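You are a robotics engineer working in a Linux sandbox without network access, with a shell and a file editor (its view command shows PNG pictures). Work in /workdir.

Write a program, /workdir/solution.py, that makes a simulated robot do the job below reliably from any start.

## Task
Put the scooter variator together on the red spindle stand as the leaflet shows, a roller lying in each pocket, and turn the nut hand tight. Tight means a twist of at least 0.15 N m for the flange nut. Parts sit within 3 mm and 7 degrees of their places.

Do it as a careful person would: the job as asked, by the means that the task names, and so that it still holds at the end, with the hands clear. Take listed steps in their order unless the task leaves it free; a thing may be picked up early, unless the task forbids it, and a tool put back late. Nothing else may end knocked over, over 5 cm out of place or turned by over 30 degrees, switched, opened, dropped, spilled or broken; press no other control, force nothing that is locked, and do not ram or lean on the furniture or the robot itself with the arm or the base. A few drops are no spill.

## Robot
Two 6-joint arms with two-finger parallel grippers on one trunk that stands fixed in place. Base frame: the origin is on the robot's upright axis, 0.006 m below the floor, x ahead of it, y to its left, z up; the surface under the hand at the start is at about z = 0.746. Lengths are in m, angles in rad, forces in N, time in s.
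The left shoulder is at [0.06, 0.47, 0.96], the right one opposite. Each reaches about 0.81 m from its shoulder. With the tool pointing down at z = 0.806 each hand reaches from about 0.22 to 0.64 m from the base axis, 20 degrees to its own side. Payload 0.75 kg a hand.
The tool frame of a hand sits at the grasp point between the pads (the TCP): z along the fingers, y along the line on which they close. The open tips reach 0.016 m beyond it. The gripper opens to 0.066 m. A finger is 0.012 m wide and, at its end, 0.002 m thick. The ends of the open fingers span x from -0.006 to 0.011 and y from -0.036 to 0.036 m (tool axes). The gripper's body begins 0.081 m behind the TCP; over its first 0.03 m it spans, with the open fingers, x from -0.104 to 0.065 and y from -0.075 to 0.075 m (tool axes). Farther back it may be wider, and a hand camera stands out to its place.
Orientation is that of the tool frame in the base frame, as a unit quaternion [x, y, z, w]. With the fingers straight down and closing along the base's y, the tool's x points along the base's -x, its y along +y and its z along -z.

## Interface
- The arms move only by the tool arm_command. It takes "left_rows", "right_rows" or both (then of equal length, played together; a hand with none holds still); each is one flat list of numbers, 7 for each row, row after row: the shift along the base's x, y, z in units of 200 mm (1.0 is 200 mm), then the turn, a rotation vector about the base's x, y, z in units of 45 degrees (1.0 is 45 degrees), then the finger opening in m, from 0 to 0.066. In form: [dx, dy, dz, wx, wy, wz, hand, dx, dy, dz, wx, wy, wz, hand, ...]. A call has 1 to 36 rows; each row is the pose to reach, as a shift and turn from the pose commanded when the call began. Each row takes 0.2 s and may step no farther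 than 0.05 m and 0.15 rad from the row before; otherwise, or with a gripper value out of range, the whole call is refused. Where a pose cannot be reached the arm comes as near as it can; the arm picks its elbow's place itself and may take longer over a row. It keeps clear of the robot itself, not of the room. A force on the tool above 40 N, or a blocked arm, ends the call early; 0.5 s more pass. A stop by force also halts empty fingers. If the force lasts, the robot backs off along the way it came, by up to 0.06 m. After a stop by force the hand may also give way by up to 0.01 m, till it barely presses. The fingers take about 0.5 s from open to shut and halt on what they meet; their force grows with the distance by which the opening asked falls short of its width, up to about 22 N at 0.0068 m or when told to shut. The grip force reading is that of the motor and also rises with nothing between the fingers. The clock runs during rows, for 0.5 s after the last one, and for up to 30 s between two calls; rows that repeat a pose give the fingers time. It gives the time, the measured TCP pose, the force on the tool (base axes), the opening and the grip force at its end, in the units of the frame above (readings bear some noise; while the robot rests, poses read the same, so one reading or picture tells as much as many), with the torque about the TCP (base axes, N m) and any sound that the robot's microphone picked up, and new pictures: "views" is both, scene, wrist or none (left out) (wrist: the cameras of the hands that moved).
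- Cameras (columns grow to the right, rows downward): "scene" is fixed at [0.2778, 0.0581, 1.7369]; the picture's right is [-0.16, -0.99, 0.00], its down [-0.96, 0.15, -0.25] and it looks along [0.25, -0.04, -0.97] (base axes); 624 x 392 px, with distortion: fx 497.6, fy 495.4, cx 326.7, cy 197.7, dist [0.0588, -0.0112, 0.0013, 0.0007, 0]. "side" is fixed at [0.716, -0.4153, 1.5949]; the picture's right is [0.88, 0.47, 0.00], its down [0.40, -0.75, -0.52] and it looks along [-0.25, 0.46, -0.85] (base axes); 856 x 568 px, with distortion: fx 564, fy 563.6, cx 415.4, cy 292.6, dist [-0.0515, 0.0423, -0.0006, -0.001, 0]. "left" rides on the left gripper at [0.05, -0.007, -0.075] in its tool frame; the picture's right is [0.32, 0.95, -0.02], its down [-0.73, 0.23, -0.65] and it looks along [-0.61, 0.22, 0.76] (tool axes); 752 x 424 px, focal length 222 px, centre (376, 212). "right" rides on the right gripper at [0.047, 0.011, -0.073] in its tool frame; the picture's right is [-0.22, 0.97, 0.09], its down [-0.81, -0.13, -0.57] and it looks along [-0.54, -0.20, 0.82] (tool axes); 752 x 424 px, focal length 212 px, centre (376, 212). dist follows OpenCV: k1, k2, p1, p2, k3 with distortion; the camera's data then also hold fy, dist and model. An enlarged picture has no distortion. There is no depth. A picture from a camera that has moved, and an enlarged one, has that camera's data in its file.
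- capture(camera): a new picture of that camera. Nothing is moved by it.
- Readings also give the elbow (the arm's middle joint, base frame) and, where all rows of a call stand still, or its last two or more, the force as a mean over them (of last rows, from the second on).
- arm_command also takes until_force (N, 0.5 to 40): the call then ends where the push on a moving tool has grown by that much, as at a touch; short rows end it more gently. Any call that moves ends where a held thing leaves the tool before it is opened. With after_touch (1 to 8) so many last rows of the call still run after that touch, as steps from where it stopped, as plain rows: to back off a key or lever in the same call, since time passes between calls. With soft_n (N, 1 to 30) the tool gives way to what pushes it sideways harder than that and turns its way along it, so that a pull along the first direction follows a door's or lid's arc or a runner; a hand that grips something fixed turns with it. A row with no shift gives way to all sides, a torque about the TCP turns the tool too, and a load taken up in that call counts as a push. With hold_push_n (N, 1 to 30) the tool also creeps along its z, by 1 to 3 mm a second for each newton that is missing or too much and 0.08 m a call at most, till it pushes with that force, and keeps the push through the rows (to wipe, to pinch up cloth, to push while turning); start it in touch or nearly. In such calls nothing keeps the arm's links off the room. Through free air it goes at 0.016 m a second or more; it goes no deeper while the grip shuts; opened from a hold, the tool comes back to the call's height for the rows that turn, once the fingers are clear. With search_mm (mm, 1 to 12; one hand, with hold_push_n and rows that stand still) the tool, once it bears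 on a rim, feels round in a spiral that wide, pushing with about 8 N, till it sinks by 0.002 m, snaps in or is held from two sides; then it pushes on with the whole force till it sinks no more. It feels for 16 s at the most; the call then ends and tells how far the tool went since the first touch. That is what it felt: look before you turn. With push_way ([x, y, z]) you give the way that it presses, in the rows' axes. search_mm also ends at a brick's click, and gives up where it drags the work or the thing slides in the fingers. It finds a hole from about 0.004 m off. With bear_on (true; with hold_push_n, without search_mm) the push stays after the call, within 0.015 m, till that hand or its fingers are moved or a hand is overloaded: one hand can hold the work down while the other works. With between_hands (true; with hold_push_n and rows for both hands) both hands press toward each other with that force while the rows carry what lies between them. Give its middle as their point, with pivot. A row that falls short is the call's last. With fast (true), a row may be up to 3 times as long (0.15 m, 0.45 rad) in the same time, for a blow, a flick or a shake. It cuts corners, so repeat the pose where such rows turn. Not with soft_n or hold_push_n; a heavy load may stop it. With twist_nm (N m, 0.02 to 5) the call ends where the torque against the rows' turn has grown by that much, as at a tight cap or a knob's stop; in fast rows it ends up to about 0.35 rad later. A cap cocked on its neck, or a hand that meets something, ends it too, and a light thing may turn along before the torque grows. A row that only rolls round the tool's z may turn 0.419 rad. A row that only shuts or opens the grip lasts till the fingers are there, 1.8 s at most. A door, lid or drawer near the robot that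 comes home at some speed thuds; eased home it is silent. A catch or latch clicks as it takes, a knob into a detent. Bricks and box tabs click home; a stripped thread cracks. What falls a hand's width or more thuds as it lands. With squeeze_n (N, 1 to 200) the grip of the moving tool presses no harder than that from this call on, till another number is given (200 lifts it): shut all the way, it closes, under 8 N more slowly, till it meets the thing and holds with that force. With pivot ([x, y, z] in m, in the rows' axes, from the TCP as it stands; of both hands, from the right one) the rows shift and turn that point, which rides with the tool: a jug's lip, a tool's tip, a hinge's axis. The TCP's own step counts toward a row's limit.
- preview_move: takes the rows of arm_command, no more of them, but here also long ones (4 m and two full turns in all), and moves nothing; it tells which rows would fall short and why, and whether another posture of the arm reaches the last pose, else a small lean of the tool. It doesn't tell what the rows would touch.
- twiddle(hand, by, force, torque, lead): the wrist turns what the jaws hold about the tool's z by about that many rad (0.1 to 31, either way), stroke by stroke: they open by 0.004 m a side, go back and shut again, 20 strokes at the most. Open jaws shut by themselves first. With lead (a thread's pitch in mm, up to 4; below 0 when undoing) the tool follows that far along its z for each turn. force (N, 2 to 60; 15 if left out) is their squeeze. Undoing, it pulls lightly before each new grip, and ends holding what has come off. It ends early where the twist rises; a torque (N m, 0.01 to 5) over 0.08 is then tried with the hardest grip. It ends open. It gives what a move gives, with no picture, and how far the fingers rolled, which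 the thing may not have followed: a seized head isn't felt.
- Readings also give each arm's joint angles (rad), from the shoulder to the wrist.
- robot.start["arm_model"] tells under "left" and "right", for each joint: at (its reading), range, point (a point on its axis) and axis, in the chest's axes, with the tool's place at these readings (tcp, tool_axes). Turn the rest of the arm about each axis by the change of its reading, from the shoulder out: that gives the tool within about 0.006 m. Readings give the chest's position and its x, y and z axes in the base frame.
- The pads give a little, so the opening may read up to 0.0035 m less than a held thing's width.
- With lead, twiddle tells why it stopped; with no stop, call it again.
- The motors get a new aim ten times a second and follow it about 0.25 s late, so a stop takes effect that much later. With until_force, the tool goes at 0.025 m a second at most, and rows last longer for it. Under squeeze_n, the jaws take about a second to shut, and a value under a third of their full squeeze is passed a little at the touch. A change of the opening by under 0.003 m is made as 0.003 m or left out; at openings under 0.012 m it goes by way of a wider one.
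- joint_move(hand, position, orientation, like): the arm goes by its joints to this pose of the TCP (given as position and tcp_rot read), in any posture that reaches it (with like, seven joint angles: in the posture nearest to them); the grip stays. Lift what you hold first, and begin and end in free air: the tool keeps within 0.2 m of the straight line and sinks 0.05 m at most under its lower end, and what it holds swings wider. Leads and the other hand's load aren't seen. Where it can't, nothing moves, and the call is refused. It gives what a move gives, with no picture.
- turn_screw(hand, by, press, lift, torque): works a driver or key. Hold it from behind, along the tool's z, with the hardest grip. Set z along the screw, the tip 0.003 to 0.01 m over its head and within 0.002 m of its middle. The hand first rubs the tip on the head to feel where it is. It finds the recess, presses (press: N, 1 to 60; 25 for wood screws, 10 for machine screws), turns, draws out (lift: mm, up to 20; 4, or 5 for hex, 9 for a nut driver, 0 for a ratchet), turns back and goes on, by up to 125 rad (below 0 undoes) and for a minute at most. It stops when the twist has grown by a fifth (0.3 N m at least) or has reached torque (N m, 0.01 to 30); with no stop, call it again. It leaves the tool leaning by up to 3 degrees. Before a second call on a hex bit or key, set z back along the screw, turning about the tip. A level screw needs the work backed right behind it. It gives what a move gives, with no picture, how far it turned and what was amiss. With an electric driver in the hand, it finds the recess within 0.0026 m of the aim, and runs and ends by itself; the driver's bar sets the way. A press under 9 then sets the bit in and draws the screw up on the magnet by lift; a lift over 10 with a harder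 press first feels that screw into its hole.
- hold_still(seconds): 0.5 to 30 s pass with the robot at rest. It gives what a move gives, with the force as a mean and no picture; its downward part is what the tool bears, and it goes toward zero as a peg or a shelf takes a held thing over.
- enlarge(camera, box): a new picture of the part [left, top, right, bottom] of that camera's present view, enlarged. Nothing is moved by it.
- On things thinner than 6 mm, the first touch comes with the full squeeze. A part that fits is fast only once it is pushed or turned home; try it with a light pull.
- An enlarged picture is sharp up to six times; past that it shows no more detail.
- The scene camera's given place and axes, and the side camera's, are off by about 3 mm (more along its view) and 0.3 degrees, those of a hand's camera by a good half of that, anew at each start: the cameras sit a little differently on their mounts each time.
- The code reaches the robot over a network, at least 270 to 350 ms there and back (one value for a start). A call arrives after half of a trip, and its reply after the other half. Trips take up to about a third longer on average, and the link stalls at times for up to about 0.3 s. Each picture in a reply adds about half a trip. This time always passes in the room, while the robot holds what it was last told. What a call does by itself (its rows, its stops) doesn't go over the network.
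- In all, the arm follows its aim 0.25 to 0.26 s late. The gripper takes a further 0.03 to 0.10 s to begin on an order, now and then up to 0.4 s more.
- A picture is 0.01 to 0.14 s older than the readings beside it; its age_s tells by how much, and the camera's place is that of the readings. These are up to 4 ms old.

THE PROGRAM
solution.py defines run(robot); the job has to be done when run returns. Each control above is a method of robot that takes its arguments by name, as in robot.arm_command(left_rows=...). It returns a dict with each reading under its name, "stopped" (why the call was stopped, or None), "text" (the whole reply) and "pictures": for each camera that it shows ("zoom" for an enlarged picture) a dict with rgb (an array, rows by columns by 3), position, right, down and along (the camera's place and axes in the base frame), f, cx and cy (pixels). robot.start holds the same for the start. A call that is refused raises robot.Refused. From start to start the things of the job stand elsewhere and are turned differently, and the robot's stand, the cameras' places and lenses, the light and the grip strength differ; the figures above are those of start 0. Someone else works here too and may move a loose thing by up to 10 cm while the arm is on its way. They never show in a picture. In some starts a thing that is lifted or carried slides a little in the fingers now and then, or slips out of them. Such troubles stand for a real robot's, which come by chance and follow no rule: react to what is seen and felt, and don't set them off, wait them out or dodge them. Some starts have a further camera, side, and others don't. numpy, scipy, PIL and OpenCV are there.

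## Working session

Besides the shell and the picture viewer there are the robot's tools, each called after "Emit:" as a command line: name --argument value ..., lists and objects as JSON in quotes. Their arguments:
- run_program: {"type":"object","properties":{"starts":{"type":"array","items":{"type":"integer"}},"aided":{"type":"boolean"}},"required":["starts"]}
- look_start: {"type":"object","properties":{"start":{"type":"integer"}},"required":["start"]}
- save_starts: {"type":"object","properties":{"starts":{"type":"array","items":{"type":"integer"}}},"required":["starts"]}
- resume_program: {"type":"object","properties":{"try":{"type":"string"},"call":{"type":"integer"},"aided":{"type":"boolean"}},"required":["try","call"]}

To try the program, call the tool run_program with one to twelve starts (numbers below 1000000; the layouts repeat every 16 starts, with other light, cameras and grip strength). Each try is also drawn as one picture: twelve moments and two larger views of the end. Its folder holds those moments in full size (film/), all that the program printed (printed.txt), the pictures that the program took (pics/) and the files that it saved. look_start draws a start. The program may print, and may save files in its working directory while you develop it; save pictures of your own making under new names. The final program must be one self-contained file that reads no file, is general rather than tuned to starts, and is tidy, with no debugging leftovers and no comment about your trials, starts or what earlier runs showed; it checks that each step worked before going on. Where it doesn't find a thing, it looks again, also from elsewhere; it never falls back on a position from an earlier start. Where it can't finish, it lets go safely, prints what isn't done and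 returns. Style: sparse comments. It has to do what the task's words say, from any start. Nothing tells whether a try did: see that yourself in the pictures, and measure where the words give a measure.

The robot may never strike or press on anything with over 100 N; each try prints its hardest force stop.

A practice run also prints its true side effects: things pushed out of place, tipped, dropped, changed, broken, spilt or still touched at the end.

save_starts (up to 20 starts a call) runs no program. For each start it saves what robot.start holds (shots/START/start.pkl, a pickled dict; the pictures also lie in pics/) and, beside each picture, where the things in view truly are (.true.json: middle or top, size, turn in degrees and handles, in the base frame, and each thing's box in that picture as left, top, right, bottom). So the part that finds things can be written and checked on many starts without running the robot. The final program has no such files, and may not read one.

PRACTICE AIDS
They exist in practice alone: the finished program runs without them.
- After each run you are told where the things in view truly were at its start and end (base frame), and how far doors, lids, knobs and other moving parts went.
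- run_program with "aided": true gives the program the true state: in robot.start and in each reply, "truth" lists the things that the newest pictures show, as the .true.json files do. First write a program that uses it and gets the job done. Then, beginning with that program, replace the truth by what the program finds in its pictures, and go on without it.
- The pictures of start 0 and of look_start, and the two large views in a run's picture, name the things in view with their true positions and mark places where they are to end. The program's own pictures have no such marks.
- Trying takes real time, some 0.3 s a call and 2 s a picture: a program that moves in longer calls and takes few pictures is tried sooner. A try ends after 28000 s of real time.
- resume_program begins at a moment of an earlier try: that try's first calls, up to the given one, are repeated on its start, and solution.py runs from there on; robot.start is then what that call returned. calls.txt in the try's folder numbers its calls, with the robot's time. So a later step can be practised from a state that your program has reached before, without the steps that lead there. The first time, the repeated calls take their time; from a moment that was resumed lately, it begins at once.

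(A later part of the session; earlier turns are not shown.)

View /workdir/pics/a.png

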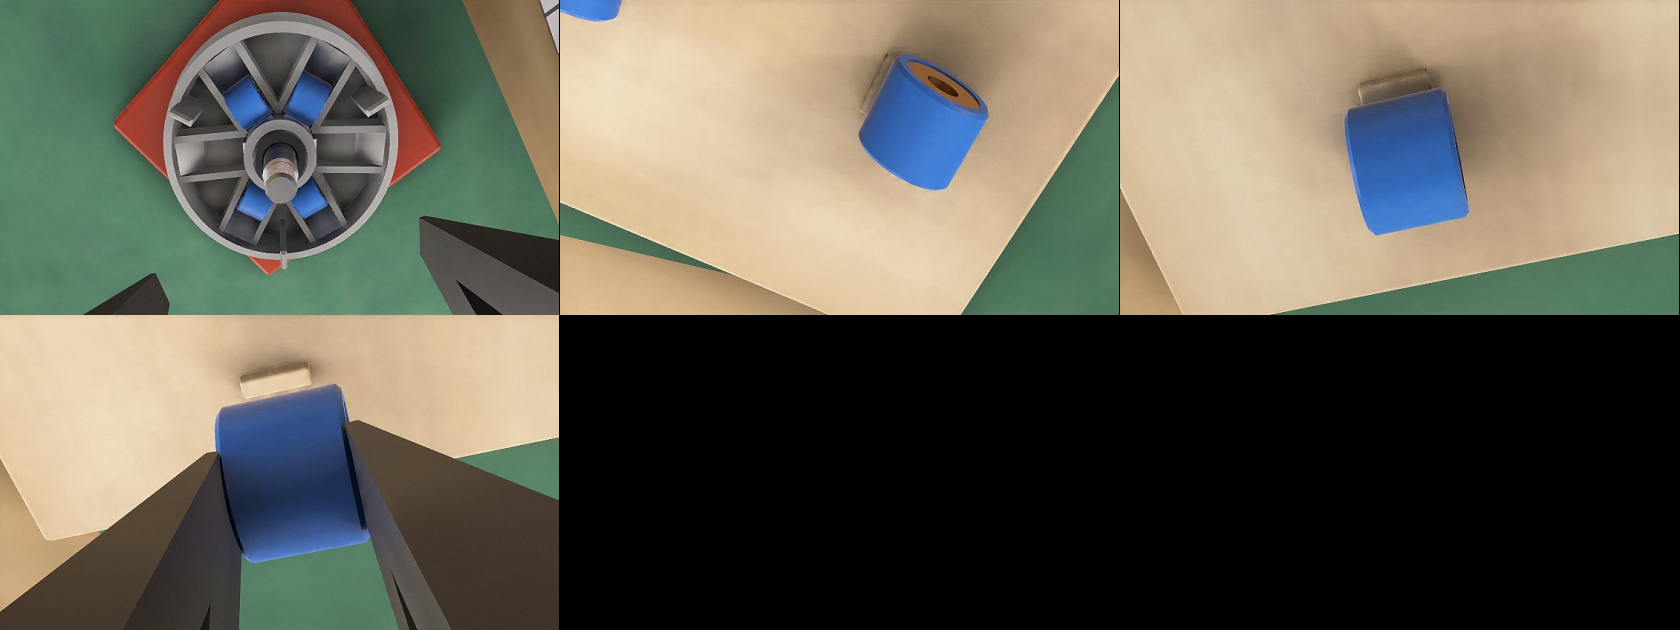

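```bash
cd /workdir && wc -l src/*.py && cat src/a_geom.py src/c_parts.py
```

```text
   91 src/a_geom.py
  117 src/b_shape.py
  126 src/c_parts.py
  235 src/d_vision.py
  277 src/e_arm.py
  101 src/g_survey.py
  482 src/h_bench.py
  388 src/i_job.py
 1817 total
"""Builds the scooter variator on its stand, guided by edge models fitted to the cameras' pictures."""
from contextlib import suppress
from functools import partial
from itertools import product

import cv2
import numpy as np
from scipy.optimize import least_squares
from scipy.spatial import ConvexHull
from scipy.spatial.distance import cdist
from scipy.spatial.transform import Rotation

MM = 1e-3
DEG = np.pi / 180
EX, EY, EZ = np.eye(3)


# ---------------------------------------------------------------- geometry

def unit(v):
    return v / np.maximum(np.linalg.norm(v, axis=-1, keepdims=True), 1e-12)


def norm(v):
    return float(np.linalg.norm(v))


def rot(v):
    return cv2.Rodrigues(np.array(v, float))[0]


def rotvec(R):
    return Rotation.from_matrix(R).as_rotvec()


def pose(R=None, p=(0, 0, 0)):
    T = np.eye(4)
    if R is not None:
        T[:3, :3] = R
    T[:3, 3] = p
    return T


def inv(T):
    return pose(T[:3, :3].T, -T[:3, :3].T @ T[:3, 3])


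def apply(T, X):
    return np.asarray(X) @ T[:3, :3].T + T[:3, 3]


def shifted(T, d):
    return pose(T[:3, :3], T[:3, 3] + d)


def moved(T, step):
    return pose(rot(step[3:6]) @ T[:3, :3], T[:3, 3] + step[:3])


def gap(A, B):
    """The step (shift, turn) that takes pose A to pose B."""
    return np.r_[B[:3, 3] - A[:3, 3], rotvec(B[:3, :3] @ A[:3, :3].T)]


def spun(angle, z=0.0):
    return pose(rot(EZ * angle), EZ * z)


def angle_between(a, b):
    return float(np.arctan2(norm(np.cross(a, b)), np.dot(a, b)))


def turn_onto(a, b):
    return rot(unit(np.cross(a, b)) * angle_between(a, b))


def apart(a, b):
    """The distance of two points as seen from above."""
    return norm(a[:2] - b[:2])


def heading(v):
    return float(np.arctan2(v[1], v[0]))


def toward(angle):
    return np.array([np.cos(angle), np.sin(angle), 0.0])


def wrap(a, period=2 * np.pi):
    return (a + period / 2) % period - period / 2


# ---------------------------------------------------------------- the parts (drawing sizes, mm)

NOMINAL_SCALE = 0.96
MIRROR = np.diag([1.0, -1, 1])


def spindle_shape(scale):
    s = Shape(scale, 3)
    s.lathe([(0, 17.3), (18, 17.3), (18, 25), (7, 25), (7, 79.8), (5.9, 80.3), (5.9, 94.1), (5, 96), (0, 96)],
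            smooth=(5,))
    return s


def stand_shape(scale):
    s = spindle_shape(scale)
    s.box((-62.5, 62.5), (-62.5, 62.5), (4.4, 15.8))
    for k in range(4):
        for z in (4.4, 15.8):
            s.line([(62.5, -58, z), (62.5, 58, z)], rot(EZ * k * 90 * DEG))
    return s


def bush_shape(scale, outer, inner, height, outer_bevel, inner_bevel):
    s = Shape(scale, 1.3)
    a, b = outer_bevel, inner_bevel
    s.lathe([(inner + b, 0), (outer - a, 0), (outer, a), (outer, height - a), (outer - a, height),
             (inner + b, height), (inner, height - b), (inner, b)])
    return s


def sheave_shape(scale):
    """One of its ribs stands on the x axis."""
    s = Shape(scale, 2.5)
    s.lathe([(12.1, 0), (16.2, 0), (54, 10.1), (54, 13.2), (50.9, 13.2), (50.9, 34), (47.3, 34), (47.3, 13),
             (16.2, 13), (16.21, 32), (12.1, 32)], smooth=(7, 8))
    for k in range(6):
        R = rot(EZ * (30 + 60 * k) * DEG)
        for half in (R, R @ MIRROR):
            for y in (7.43, 10.57):
                s.line([(20, y, 25), (44, y, 25)], half)
            s.box((15, 46), (7.43, 10.57), (11, 25), half)
        s.line([(46.9, -6, 27), (46.9, 6, 27)], R)
    s.spacing = 1.5
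    for k in range(3):
        R = rot(EZ * 120 * k * DEG)
        for y in (-1.55, 1.55):
            s.line([(38.95, y, 24), (38.95, y, 46), (47.9, y, 46), (47.9, y, 34)], R)
        s.box((38.95, 47.9), (-1.55, 1.55), (11, 46), R)
    return s


def roller_shape(scale):
    s = Shape(scale, 1.0)
    s.lathe([(2.15, -7), (6.8, -7), (8.4, -7), (9, -6.4), (9, 6.4), (8.4, 7), (6.8, 7), (2.15, 7)])
    return s


def plate_shape(scale):
    """One of its notches lies on the x axis."""
    def beside_notch(P):
        a, r = wrap(np.arctan2(P[:, 1], P[:, 0]), 120 * DEG), np.hypot(P[:, 0], P[:, 1])
        return (np.abs(r * np.sin(a)) > 6.55) | (r * np.cos(a) < 33.75)

    s = Shape(scale, 1.8)
    s.lathe([(7.08, 0), (44.5, 0), (44.5, 2.5), (13, 2.5), (13, 15.5), (12.5, 16), (7.08, 16)], keep=beside_notch)
    for k in range(3):
        for z in (0, 2.5):
            s.line([(44, -6.44, z), (33.85, -6.44, z), (33.85, 6.44, z), (44, 6.44, z)], rot(EZ * 120 * k * DEG))
    return s


def piece_shape(scale):
    """Its slot opens along x."""
    s = Shape(scale, 0.8)
    for half in (np.eye(3), MIRROR):
        s.line([(-6, 0, 16), (-6, 9.5, 16), (5, 9.5, 16), (5, 1.8, 16), (-1.95, 1.8, 16), (-1.95, 0, 16)], half)
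        for x in (-6, 5):
            s.line([(x, 9.5, 16), (x, 9.5, 8), (x, 6, 8), (x, 6, 1)], half)
        s.line([(-6, 9.5, 8), (5, 9.5, 8)], half)
        s.line([(-6, 6, 1), (5, 6, 1)], half)
        s.line([(5, 1.8, 16), (5, 1.8, 1)], half)
        s.line([(-6, 0, 0), (-6, 5, 0)], half)
        s.box((-6, 5), (1.8, 9.5), (8, 16), half)
        s.box((-6, 5), (1.8, 6), (0, 16), half)
    s.box((-6, -1.95), (-6, 6), (0, 16))
    return s


def nut_shape(scale):
    """One of its flats faces along x."""
    s = Shape(scale, 1.0)
    s.lathe([(6.32, 0), (12.5, 0), (12.5, 1.45), (9.3, 1.45), (9.2, 11.5), (6.32, 11.5)], smooth=(3, 4))
    for k in range(6):
        R = rot(EZ * 60 * k * DEG)
        s.line([(9.53, -5.5, 11.5), (9.53, 5.5, 11.5), (9.53, 5.5, 1.5), (9.53, -5.5, 1.5)], R)
        s.box((6.6, 9.53), (-5.5, 5.5), (0, 11.5), R)
    return s


def part_shapes(scale):
    return {'stand': stand_shape(scale), 'spindle': spindle_shape(scale),
            'boss': bush_shape(scale, 12, 7.15, 35, 1, 1), 'sheave': sheave_shape(scale),
            'roller': roller_shape(scale), 'plate': plate_shape(scale), 'piece': piece_shape(scale),
            'spacer': bush_shape(scale, 13, 7.11, 9, 0.42, 0.82), 'nut': nut_shape(scale)}


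COUNTS = {'boss': 1, 'sheave': 1, 'roller': 6, 'plate': 1, 'piece': 3, 'spacer': 1, 'nut': 1}   # in the leaflet's order
LARGE = ('sheave', 'plate')
ROUND = ('boss', 'roller', 'spacer')
# Height of each seat on the stand, and the heights above it at which the part has to enter something.
LEVEL = {'boss': 25, 'sheave': 25, 'roller': 47, 'plate': 57.7, 'piece': 52.2, 'spacer': 73.7, 'nut': 82.7}
ENTRIES = {'boss': [71], 'sheave': [71, 35], 'roller': [12], 'plate': [38.3, 22.3], 'piece': [19.3, 8],
           'spacer': [22.3, 6.3], 'nut': [13.3]}
# Where the fingertips pinch a part, how wide it is there and how far (degrees) the fingers may lean as it goes in.
PINCH = {'boss': (0, 0, 27), 'sheave': (0, 0, 27), 'roller': (0, 0, 0), 'plate': (0, 0, 10), 'piece': (-0.5, 0, 11.5),
         'spacer': (0, 0, 5), 'nut': (0, 0, 6)}
WIDTH = {'boss': 24, 'sheave': 32.4, 'roller': 14, 'plate': 26, 'piece': 19, 'spacer': 26, 'nut': 19}
LEAN = {'boss': 42, 'sheave': 20, 'roller': 20, 'plate': 38, 'piece': 15, 'spacer': 30, 'nut': 3}
# The part's own directions that can point up at rest, the one for fitting first, and its distinct turns about that.
RESTS = {'boss': [EZ, EX], 'sheave': [EZ], 'roller': [EX, EZ], 'plate': [EZ], 'spacer': [EZ, EX],
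         'piece': [EZ, EX, -EX, EY, -EY, -EZ], 'nut': [EZ, unit(np.array([1, 0, -0.28])), -EZ]}
SPINS = {'boss': [0], 'sheave': range(0, 120, 8), 'roller': [0], 'plate': range(0, 120, 12),
         'piece': range(0, 360, 15), 'spacer': [0], 'nut': range(0, 60, 15)}
PITCH = 1.25 * MM
```

```bash
cd /workdir && cat src/h_bench.py
```

```text
# ---------------------------------------------------------------- the bench

WORK_PLACE = np.array([0.32, 0.0])   # both hands reach the spindle from straight above here
PLINTH = np.array([(x, y, z) for x, z in ((0.19, 0.03), (0.19, 0.06), (0.19, 0.095), (0.15, 0.095), (0.11, 0.095))
                   for y in np.arange(-0.5, 0.5, 0.01)])   # the robot's own base, over the table
LIKELY, SURE = 0.95, 1.2   # qualities of a fit


def cheapest(options, surcharge, name):
    """The option (cost, ...) whose cost is least with a surcharge that is only worked out where it matters."""
    best, least = None, 8.0
    for cost, *option in sorted(options, key=lambda option: option[0]):
        if cost >= least:
            break
        cost += surcharge(*option)
        if cost < least:
            best, least = option, cost
    if best is None:
        raise Trouble(f'the arm cannot get at the {name}')
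    trace('cheapest', name, least)
    return best


class Part:
    def __init__(self, kind, T, quality=SURE, seat=None):
        self.kind, self.T, self.quality, self.seat = kind, T, quality, seat
        self.hold = None


class Bench:
    """What is known of the stand and the parts, and the ways to look at them."""

    def __init__(self, robot):
        self.robot = robot
        self.arms = [Arm(robot, 'left'), Arm(robot, 'right')]
        self.arm, self.witness = self.arms[0], None
        self.rescale(NOMINAL_SCALE)
        self.stand, self.spin, self.table = None, 0.0, 0.746
        self.sightings, self.stand_places, self.calibrated, self.misfit = [], [], [], 0.0
        self.loose, self.fitted, self.tour, self.tight = [], [], [], False

    def rescale(self, scale):
        self.scale, self.k, self.shapes = scale, scale * MM, part_shapes(scale)

    @property
    def axle(self):
        """The stand's frame, turned with the sheave."""
        return pose(rot(EZ * self.spin), self.stand[:3, 3])

    def on_stand(self, kind):
        return [part for part in self.fitted if part.kind == kind]

    def middle(self, part):
        return apply(part.T, self.shapes[part.kind].centre)

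    def lying_about(self, kind):
        return [part for part in self.loose if part.kind == kind]

    def undone(self):
        return [kind for kind, count in COUNTS.items() if len(self.on_stand(kind)) < count]

    def missing(self, kind):
        return sum(part.kind == kind and part.quality >= SURE for part in self.loose + self.fitted) < COUNTS[kind]

    # ------------------------------------------------------------ getting about

    def park(self, arm):
        self.travel(arm, pose(attitude(-arm.sign * 70 * DEG), [0.2, arm.sign * 0.33, 1.0]))

    def switch(self, arm):
        if arm is not self.arm:
            self.park(self.arm)
            self.arm = arm
        return arm

    def arm_for(self, point):
        """Gives the turn to the arm that gets at a point more easily."""
        if abs(point[1]) < 0.07 and apart(point, self.arm.chain.shoulder) < 0.58:
            return self.arm
        return self.switch(min(self.arms, key=lambda arm: apart(point, arm.chain.shoulder)))

    def travel(self, arm, T, height=0.16, step=0.026):
        def raised(A):
            return arm.within_reach(shifted(A, EZ * max(0, self.table + height - A[2, 3])), 0.012)

        if arm.T[2, 3] < self.table + height - 0.01:
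            arm.line(raised(arm.T), 0.7 * step)
        arm.swing(raised(T), step)
        if norm(gap(arm.T, T)[:3]) > 0.01:
            arm.line(T, 0.6 * step)

    def facing(self, arm, point, distance, turn=0.0, tilt=0.0):
        while tilt < 65 * DEG:
            R = attitude(arm.bearing(point), tilt) @ rot(EZ * turn)
            T = pose(R, point - R @ (TIP + EZ * distance))
            if arm.slack(T) > 0.025:
                return T
            tilt += 3 * DEG
        raise Trouble('a place to look at is out of reach')

    def overlook(self, arm, point, radius):
        """A picture of a spot from well above, with the fingers out of the way."""
        for tilt in np.arange(0, 65, 3) * DEG:
            R = attitude(arm.bearing(point), tilt)
            T = pose(R, point - R @ (arm.mount[:3, 3] + 0.32 * rot(-EY * 13 * DEG) @ EZ))
            if arm.slack(T) > 0.03:
                break
        arm.order = WIDE
        self.travel(arm, arm.within_reach(T))
        return arm.look(point, radius)

    # ------------------------------------------------------------ the stand

    def assembly(self, veil=None):
        """The stand with its parts; a large part that may or may not be on it is named as the veil."""
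        foot = self.shapes['spindle' if self.on_stand('sheave') else 'stand']
        veils = [(self.shapes[veil], spun(0, LEVEL[veil] * self.k))] if veil in LARGE else []
        return Group([(foot, np.eye(4))] + [(self.shapes[p.kind], p.seat) for p in self.fitted if p.kind != 'roller'], veils)

    def past_stand(self, view):
        """The same view, for things that the stand may hide in part."""
        view.blockers = view.blockers + [(self.assembly(), self.axle)]
        return view

    def note_stand(self, T):
        self.spin, self.witness = heading(T[:3, 0]), self.arm
        self.stand = pose(self.stand[:3, :3] if self.on_stand('sheave') else rot(EZ * self.spin), T[:3, 3])
        for part in self.fitted:
            part.T = self.axle @ part.seat

    def find_stand(self, arm, veil=None):
        near = [] if self.stand is None else [self.stand[:2, 3]]
        for x, y in near + [(0.5, 0), (0.38, 0), (0.6, 0), (0.5, 0.15), (0.5, -0.15), (0.28, 0)]:
            wide = self.overlook(arm, np.array([x, y, self.table]), 1)
            for point in red_patches(wide, self.table + 0.015)[:3]:
                view = arm.look(point + 0.015 * EZ, 0.1)
                guesses = [pose(rot(EZ * a * DEG), wide.on_level(wide.project(point), point[2] + z) - 0.015 * EZ)
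                           for a in range(0, 120 if self.on_stand('sheave') else 90, 5) for z in (-0.024, 0, 0.024)]
                fit = locate(view, self.assembly(veil), guesses, 0.04, stiffness(0.03, 5 * DEG), 8)
                if fit.score > 0.55 and fit.count > 100:
                    self.note_stand(fit.T)
                    self.stand_places.append(self.stand)
                    return
        raise Trouble('the stand is nowhere to be seen')

    def sight_stand(self, arm, distance, turn=0.0, tilt=0.0):
        """Adds a sighting of the bare stand to the calibration."""
        for _ in range(3):
            centre = apply(self.stand, (0, 0, 0.03))
            arm.order = WIDE
            self.travel(arm, self.facing(arm, centre, distance, turn, tilt))
            first = not any(seen[0] is arm for seen in self.sightings)
            view = arm.look(centre, 0.1 if first else 0.085)
            guesses = [self.stand @ spun(a * DEG, z) for a in range(-12, 13, 4) for z in (-0.01, 0, 0.01)]
            fit = locate(view, self.shapes['stand'], guesses, 0.06 if first else 0.03, stiffness(0.03, 5 * DEG))
            if fit.score > 0.55:
                seen = inv(view.T) @ fit.T
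                seen[:3, 3] /= self.scale
                self.sightings.append([arm, arm.q, seen, len(self.stand_places) - 1])
                if not self.calibrate():
                    self.stand_places.append(pose(rot(EZ * heading(fit.T[:3, 0])), fit.T[:3, 3]))
                    self.sightings[-1][3] += 1
                    self.calibrate()
                return
            self.find_stand(arm)
        raise Trouble('the stand does not show clearly')

    def calibrate(self):
        """Fits the joints' offsets, the parts' scale and the stand's places to the sightings; tells if they agree."""
        def take(x):
            for arm, own in zip(self.arms, x[2:30].reshape(2, 14)):
                arm.offsets, arm.shift = own[:6] * [0.7, 0.7, 0.7, 2.5, 2.5, 4] * DEG, own[6:9] * 5 * MM
                arm.bend = moved(np.eye(4), np.r_[own[9:12] * 1.2 * MM, own[12:] * 0.4 * DEG, 0])
            places = [moved(T, np.r_[own[:2] * 0.1, self.table + 0.05 * x[1] - T[2, 3], 0, 0, own[2]])
                      for T, own in zip(self.stand_places, x[30:].reshape(-1, 3))]
            return NOMINAL_SCALE + 0.025 * x[0], places

        def misses(x):
            scale, places = take(x)
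            gaps = [gap(places[i], arm.pose_at(q) @ arm.mount @ pose(seen[:3, :3], seen[:3, 3] * scale))
                    for arm, q, seen, i in self.sightings]
            return np.r_[np.ravel(gaps / np.repeat([0.5 * MM, 0.2 * DEG], 3)), x]

        result = least_squares(misses, np.zeros(30 + 3 * len(self.stand_places)), method='lm', xtol=1e-3, ftol=1e-3)
        scale, places = take(result.x)
        trace('cal', 2 * result.cost, scale, places[-1][:3, 3] * 1e3)
        self.rescale(scale)
        self.note_stand(places[-1])
        self.table = self.stand[2, 3]
        before, self.misfit = self.misfit, 2 * result.cost
        return self.misfit < before + 25

    def check_stand(self, arm, *blockers, veil=None, doubt=4 * MM):
        """Looks at the stand from where the hand is; what shows of it corrects its place."""
        view, model = arm.look(apply(self.stand, (0, 0, 0.055)), 0.07), self.assembly(veil)
        view.blockers += blockers
        if blockers and len(view.shown(model, self.axle)[0]) < 100:
            return view
        guesses = [self.axle @ spun(a * DEG) for a in (-6, 0, 6)]
        fit = locate(view, model, guesses, 4 * doubt, stiffness(doubt, [1.3 * doubt, 1.3 * doubt, 20 * doubt]), 3)
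        if fit.score < 0.45:
            raise Trouble('the stand is not where it was')
        self.note_stand(fit.T)
        return view

    def visit_stand(self, arm, veil=None):
        for attempt in range(3):
            if attempt:
                self.find_stand(arm, veil)
            arm.order = WIDE
            self.travel(arm, self.facing(arm, apply(self.stand, (0, 0, 96 * self.k)), 0.052), 0.145)
            with suppress(Trouble):
                return self.check_stand(arm, veil=veil, doubt=(4 + 2 * attempt) * MM)
        raise Trouble('the stand does not show clearly')

    def fetch_stand(self):
        """Pulls the stand to the work place."""
        def look():
            return self.visit_stand(arm) if self.calibrated[1:] else self.sight_stand(arm, 0.105)

        for attempt in range(8):
            if apart(self.stand[:3, 3], WORK_PLACE) < (0.015 if attempt else 0.025):
                return
            arm = self.arm_for(self.stand[:3, 3])
            if not any(seen[0] is arm for seen in self.sightings):
                self.sight_stand(arm, 0.17)
            before, goal = self.stand[:3, 3], self.next_stop(arm, WORK_PLACE)
            look()
            if apart(before, self.stand[:3, 3]) < 0.015:
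                self.drag(arm, goal)
                look()
        raise Trouble('the stand does not come within reach')

    def next_stop(self, arm, goal):
        """Where to pull the stand on its way to a goal so that it keeps to the bare mat."""
        here = self.stand[:2, 3]
        if apart(here, goal) < 0.05:
            return goal
        view = self.past_stand(self.overlook(arm, np.r_[(here + goal) / 2, self.table], 0.2))
        grid = np.mgrid[-40:41, -40:41, :1].reshape(3, -1).T * 0.005 + np.r_[(here + goal) / 2, self.table + 0.003]
        grid = grid[view.inside(view.project(grid)) & view.clear(grid) & (np.abs(apply(inv(self.stand), grid)).max(1) > 0.068)]
        r, g, _ = view.colours(grid).T
        taken = grid[(g < 1.15 * r) & (r < 1.7 * g + 10), :2]

        def scraping(stop):
            way = np.vstack([np.linspace(here, stop, 12), np.linspace(stop, goal, 12)])
            out = np.abs((taken[:, None] - way) @ self.stand[:2, :2]).max(2).min(1)
            return (np.maximum(0, 0.072 - out) ** 2).sum()

        aside = toward(heading(goal - here) + 90 * DEG)[:2]
        stops = [(0.0, goal)] + [(0.001 + 0.02 * abs(d), here + (goal - here) * share + aside * d)
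                                 for share in (0, 0.3, 0.6) for d in np.arange(-8, 9, 2) * 0.01 if d]
        trace('scraping', scraping(goal), min(scraping(stop) + cost for cost, stop in stops))
        return min(stops, key=lambda stop: stop[0] + scraping(stop[1]))[1]

    def drag(self, arm, goal):
        """Pulls the stand by its spindle, with a finger behind it as nearly as the arm's reach allows."""
        point = apply(self.stand, (0, 0, (90 if self.on_stand('plate') else 69 if self.fitted else 38) * self.k))
        way = np.r_[goal[:2] - point[:2], 0]
        options = []
        for yaw in arm.bearing(point) + np.arange(-90, 91, 5) * DEG:
            for tilt in np.arange(0, 49, 3) * DEG:
                R, skew = attitude(yaw, tilt), abs(toward(yaw) @ unit(way))
                past = toward(yaw) * 0.014 * np.sin(tilt)
                options.append((skew + 0.5 * tilt + 3 * max(0, tilt - 33 * DEG), pose(R, point + past - R @ TIP), skew))
        T, skew = cheapest(options, lambda T, _: 0 if arm.reaches(T) and arm.reaches(shifted(T, way)) else np.inf, 'stand')
        trace('drag', skew, angle_between(T[:3, 2], -EZ) / DEG, way * 1e3)
        arm.order = 0.045
        self.travel(arm, shifted(T, -T[:3, 2] * 0.09))
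        arm.line(shifted(T, -T[:3, 2] * 0.02))
        arm.line(T, 0.005)
        arm.settle(T, 1.5 * MM, 2 * MM, 2 * DEG, 5)
        arm.jaws(0)
        start = arm.T
        if arm.opening > 0.008:
            self.haul(arm, way * min(1, 0.02 / max(skew, 0.01) / norm(way)))
        self.note_stand(shifted(self.axle, np.r_[gap(start, arm.T)[:2], 0]))
        self.stand_places.append(self.stand)
        arm.jaws(WIDE)
        arm.line(shifted(arm.T, -arm.T[:3, 2] * 0.09))

    def haul(self, arm, way):
        start, along, pull = arm.T, unit(way), unit(way) * 5
        for _ in range(30):
            done = gap(start, arm.T)[:3] @ along
            if done > norm(way) - 0.004:
                break
            goal = shifted(start, along * min(done + 0.025, norm(way)))
            q = arm.joints_for(goal, arm.q)
            give = arm.chain.jacobian(q)[:3].T @ pull / [43, 265, 227, 78, 37, 10.4]
            aim = arm.chain.fk(arm.lead(q, np.clip((q - arm.q) / 0.004, -1, 1)) + give)
            arm.command([moved(arm.aim, gap(arm.aim, aim) * j / 4) for j in range(1, 5)])
            pull = pull + gap(arm.T, goal)[:3] * [80, 80, 40]
        arm.follow([arm.q], False)

    # ------------------------------------------------------------ the loose parts

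    def tiles(self, arm, bearings, distances):
        """Points on the table, in a zigzag of rays from the arm's shoulder."""
        points = [arm.chain.shoulder + toward(-arm.sign * bearing * DEG) * distance
                  for i, bearing in enumerate(bearings) for distance in distances[::(-1) ** i]]
        return [np.r_[point[:2], self.table] for point in points if point[0] > 0.2]

    def plan_tour(self, near):
        """Plans two rounds of the whole table from different viewpoints, beginning near a point."""
        self.tour = []
        for bearings, distances in (((-8, 17, 42, 64), (0.23, 0.35, 0.47, 0.59, 0.71)), ((5, 30, 54), (0.29, 0.41, 0.53, 0.65))):
            points = [p for arm in self.arms for p in self.tiles(arm, bearings, distances) if p[1] * arm.sign > -0.07]
            self.tour += sorted(points, key=lambda p: apart(p, near) + 0.15 * (p[1] * near[1] < 0))

    def survey(self, arm, point, radius=0.095):
        view = self.past_stand(self.overlook(arm, point, radius))
        for large, size, most in ((True, 0.045, 4), (False, 0.012, 20)):
            kinds = [kind for kind in self.undone() if (kind in LARGE) == large]
            self.scan(arm, view, kinds, busy_spots(view, self.table + 0.018, size)[:most], self.table)
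        if apart(point, self.stand[:3, 3]) < 0.14 and self.missing(self.undone()[0]):
            self.search_stand(arm, self.undone()[0])

    def search_stand(self, arm, kind):
        """Looks for a part that has fallen onto the stand."""
        view = self.past_stand(self.overlook(arm, apply(self.stand, (0, 0, 0.03)), 0.12 if kind in LARGE else 0.09))
        grid = np.mgrid[-6:7, -6:7, :1].reshape(3, -1).T * 1.4 * min(self.shapes[kind].radius, 0.035)
        for level, extent in [(58, 0.06), (38, 0.045)] * len(self.on_stand('sheave')) + [(14, 0.085)]:
            spots = apply(self.stand, grid[np.linalg.norm(grid, axis=1) < extent] + EZ * (level + 10) * self.k)
            self.scan(arm, view, [kind], spots, self.table + level * self.k)

    def scan(self, arm, view, kinds, spots, floor):
        """Notes the parts that show at the spots of a view and again in an enlargement."""
        def likeliest(view, point):
            fits = {kind: recognise(view, kind, self.shapes[kind], point, floor, min(self.shapes[kind].radius, 0.035))
                    for kind in kinds if self.missing(kind)}
            kind = max(fits, key=lambda kind: fits[kind].quality)
            return Part(kind, fits[kind].T, fits[kind].quality)

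        for spot in spots:
            if not any(map(self.missing, kinds)):
                return
            if any(p.quality >= SURE and apart(self.middle(p), spot) < self.shapes[p.kind].radius for p in self.loose):
                continue
            part = likeliest(view, spot)
            if part.quality < 0.75:
                continue
            centre = self.middle(part)
            part = likeliest(self.past_stand(arm.look(centre, self.shapes[part.kind].radius + 0.015)), centre)
            if part.quality < LIKELY:
                continue
            rivals = [p for p in self.loose + self.fitted
                      if norm(self.middle(p) - self.middle(part)) < (1.3 * self.shapes[p.kind].radius if p.kind == part.kind else 0.013)]
            trace('seen', part.kind, part.quality, self.middle(part) * 1e3, angle_between(part.T[:3, 2], EZ) / DEG, [(p.kind, round(p.quality, 2)) for p in rivals])
            if all(p in self.loose and p.quality < part.quality for p in rivals):
                self.loose = [p for p in self.loose if p not in rivals] + [part]

    def find(self, kind):
        while not self.lying_about(kind):
            if not self.tour:
                raise Defeat(f'a {kind} is nowhere to be found')
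            point = self.tour.pop(0)
            self.survey(self.arm_for(point), point)
        return max(self.lying_about(kind), key=lambda p: min(p.quality, SURE) - 0.1 * apart(p.T[:3, 3], self.stand[:3, 3]))

    def upended(self, arm, kind, T):
        """The same pose of a round part, taken with its upper or nearer end as its top and its y axis level."""
        centre = self.shapes[kind].centre
        up = EZ - 0.3 * toward(arm.bearing(T[:3, 3]))
        z = T[:3, 2] * np.sign(T[:3, 2] @ up)
        y = unit(np.cross(z, up if z[2] > 0.99 else EZ))
        return pose(np.c_[np.cross(y, z), y, z], apply(T, centre)) @ pose(None, -centre)

    def note_part(self, arm, part, fit):
        if fit.score < 0.5 or fit.quality < 0.75:
            raise Trouble(f'the {part.kind} is not where it was')
        part.T = self.upended(arm, part.kind, fit.T) if part.kind in ROUND else fit.T

    def inspect(self, arm, part):
        """Sees from close by how a part lies; a doubtful one is first looked at from farther off."""
        shape = self.shapes[part.kind]
        for distance in (0.16, 0.085)[part.quality >= SURE:]:
            centre = self.middle(part)
            foot = apply(part.T, shape.points)[:, 2].min()
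            floor = foot - 0.006 if apart(centre, self.stand[:3, 3]) < 0.09 else self.table
            arm.order = WIDE
            self.travel(arm, self.facing(arm, centre + 0.02 * toward(arm.bearing(centre)), distance))
            view = self.past_stand(arm.look(centre, shape.radius * 0.85 + 0.018))
            self.note_part(arm, part, recognise(view, part.kind, shape, centre, floor, 0.014))

    def spot(self, arm, part):
        shape, centre = self.shapes[part.kind], self.middle(part)
        view = self.past_stand(arm.look(centre, shape.radius * 0.85 + 0.008))
        guesses = [shifted(part.T, unit(view.eye - centre) * d) for d in (-0.005, 0, 0.005)]
        self.note_part(arm, part, locate(view, shape, guesses, 0.008, stiffness(0.006, 10 * DEG)))

    # ------------------------------------------------------------ the fitted parts

    def pocket(self, angle, radius, flip):
        return spun(angle * DEG, LEVEL['roller'] * self.k) @ pose(rot(EZ * flip * DEG) @ rot(-EY * 90 * DEG), EX * radius * self.k)

    def seats(self, kind):
        """The free places for such a part in the axle's frame."""
        level = LEVEL[kind] * self.k
        if kind == 'roller':
            seats = [self.pocket(a, 28, flip) for a in range(30, 360, 60) for flip in (90, -90)]
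        elif kind == 'piece':
            seats = [spun(a * DEG, level) @ pose(None, EX * 40.4 * self.k) for a in (0, 120, 240)]
        else:
            return [spun(a * DEG, level) for a in range(0, 360, 120 if kind == 'plate' else 15)]
        return [seat for seat in seats if all(norm(gap(seat, p.seat)[:3]) > 0.012 for p in self.on_stand(kind))]

    def entered(self, kind, T):
        """The seat toward which a part in that pose has already got some of the way, if any."""
        for seat in sorted(self.seats(kind), key=lambda seat: norm(gap(self.axle @ seat, T)[3:]))[:kind != 'roller']:
            miss = gap(self.axle @ seat, T)
            if norm(miss[:2]) < 0.005 and T[2, 2] > 0.9 and miss[2] < (ENTRIES[kind][0] - 2) * self.k:
                return seat
        return None

    def take_stock(self, arm, kind):
        """Sees which parts of a kind sit in their places; those that are on the stand amiss count as loose."""
        self.fitted = [part for part in self.fitted if part.kind != kind]
        self.loose = [part for part in self.loose if apart(self.middle(part), self.stand[:3, 3]) > 0.055]
        view = self.past_stand(self.visit_stand(arm, kind))
        if kind == 'roller':
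            return self.check_pockets(arm, view)
        for seat in self.seats(kind)[:COUNTS[kind]]:
            self.check_seat(arm, view, kind, seat)

    def check_seat(self, arm, view, kind, seat):
        def plausible(fit):
            return colour_share(view, kind, apply(fit.T, body_points(shape))) > 0.4

        shape, home = self.shapes[kind], self.axle @ seat
        guesses = [home @ spun(a * DEG, rise * self.k) for rise in np.arange(0, ENTRIES[kind][0], 5)
                   for a in ([0] if kind == 'piece' else SPINS[kind])]
        rough = locate(view, shape, guesses, 0.003, stiffness([MM, MM, 3 * MM], 5 * DEG), 8, plausible)
        if rough.score < 0.5:
            return
        view = self.past_stand(arm.look(apply(rough.T, shape.centre), shape.radius * 0.85 + 0.008))
        turn = wrap(heading(rough.T[:3, 0]) - heading(home[:3, 0]), 120 * DEG)
        fit = locate(view, shape, [rough.T, home @ spun(turn)], 0.002, stiffness([MM / 2, MM / 2, 3 * MM], 3 * DEG))
        turn = wrap(heading(fit.T[:3, 0]) - heading(home[:3, 0]), 120 * DEG)
        trace('RESULT', kind, fit.score, fit.closure, gap(home, fit.T)[:3] * 1e3, angle_between(fit.T[:3, 2], EZ) / DEG, turn / DEG)
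        if fit.score < 0.5:
            return
        if (norm(gap(home, fit.T)[:3]) > 3 * MM or angle_between(fit.T[:3, 2], EZ) > 7 * DEG
                or kind == 'plate' and abs(turn) > 2 * DEG or kind == 'nut' and not self.tight):
            self.loose.append(Part(kind, fit.T))
            return
        if kind == 'sheave':
            self.spin += turn
        elif kind in ('plate', 'nut'):
            seat = seat @ spun(turn)
        self.fitted.append(Part(kind, self.axle @ seat, seat=seat))

    def check_pockets(self, arm, view):
        """A pocket is filled where blue shows just as a roller at its bottom would; other blue is looked into."""
        blue = coloured_like('roller', cv2.blur(view.rgb, (3, 3)).reshape(-1, 3).astype(float)).reshape(view.h, view.w)
        back = np.array([9 * toward(a * DEG) + z * EZ for a in range(-50, 51, 10) for z in range(-5, 6)]) * self.k
        for angle in range(30, 360, 60):
            seat = self.pocket(angle, 25.6, 90)
            trace('pocket', angle, colour_share(view, 'roller', apply(self.axle @ seat, back)))
            if colour_share(view, 'roller', apply(self.axle @ seat, back)) > 0.6:
                self.fitted.append(Part('roller', self.axle @ seat, seat=seat))
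                blue &= ~silhouette(view, apply(self.axle @ seat, self.shapes['roller'].points), 1.5 * MM)
        level = self.table + 55 * self.k
        _, _, stats, centres = cv2.connectedComponentsWithStats(blue.astype(np.uint8))
        for area, uv in zip(stats[1:, cv2.CC_STAT_AREA], centres[1:]):
            point = view.on_level(uv, level)
            if area > (4.5 * MM * view.f / view.depth(point)) ** 2 and apart(point, self.stand[:3, 3]) < 0.06:
                trace('stray', area, point * 1e3)
                self.check_stray(arm, point)

    def check_stray(self, arm, point):
        view = self.past_stand(arm.look(point, 0.03))
        fit = max((recognise(view, 'roller', self.shapes['roller'], point, self.table + level * self.k, 0.008)
                   for level in (33, 46)), key=lambda fit: fit.support)
        if fit.score < 0.5 or any(norm(gap(fit.T, p.T)[:3]) < 0.01 for p in self.lying_about('roller')):
            return
        under = [p for p in self.on_stand('roller') if apart(fit.T[:3, 3], p.T[:3, 3]) < 0.008]
        if not any(norm(gap(fit.T, p.T)[:3]) < 0.004 for p in under):
            self.fitted = [p for p in self.fitted if p not in under]
            self.loose.append(Part('roller', fit.T))
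```

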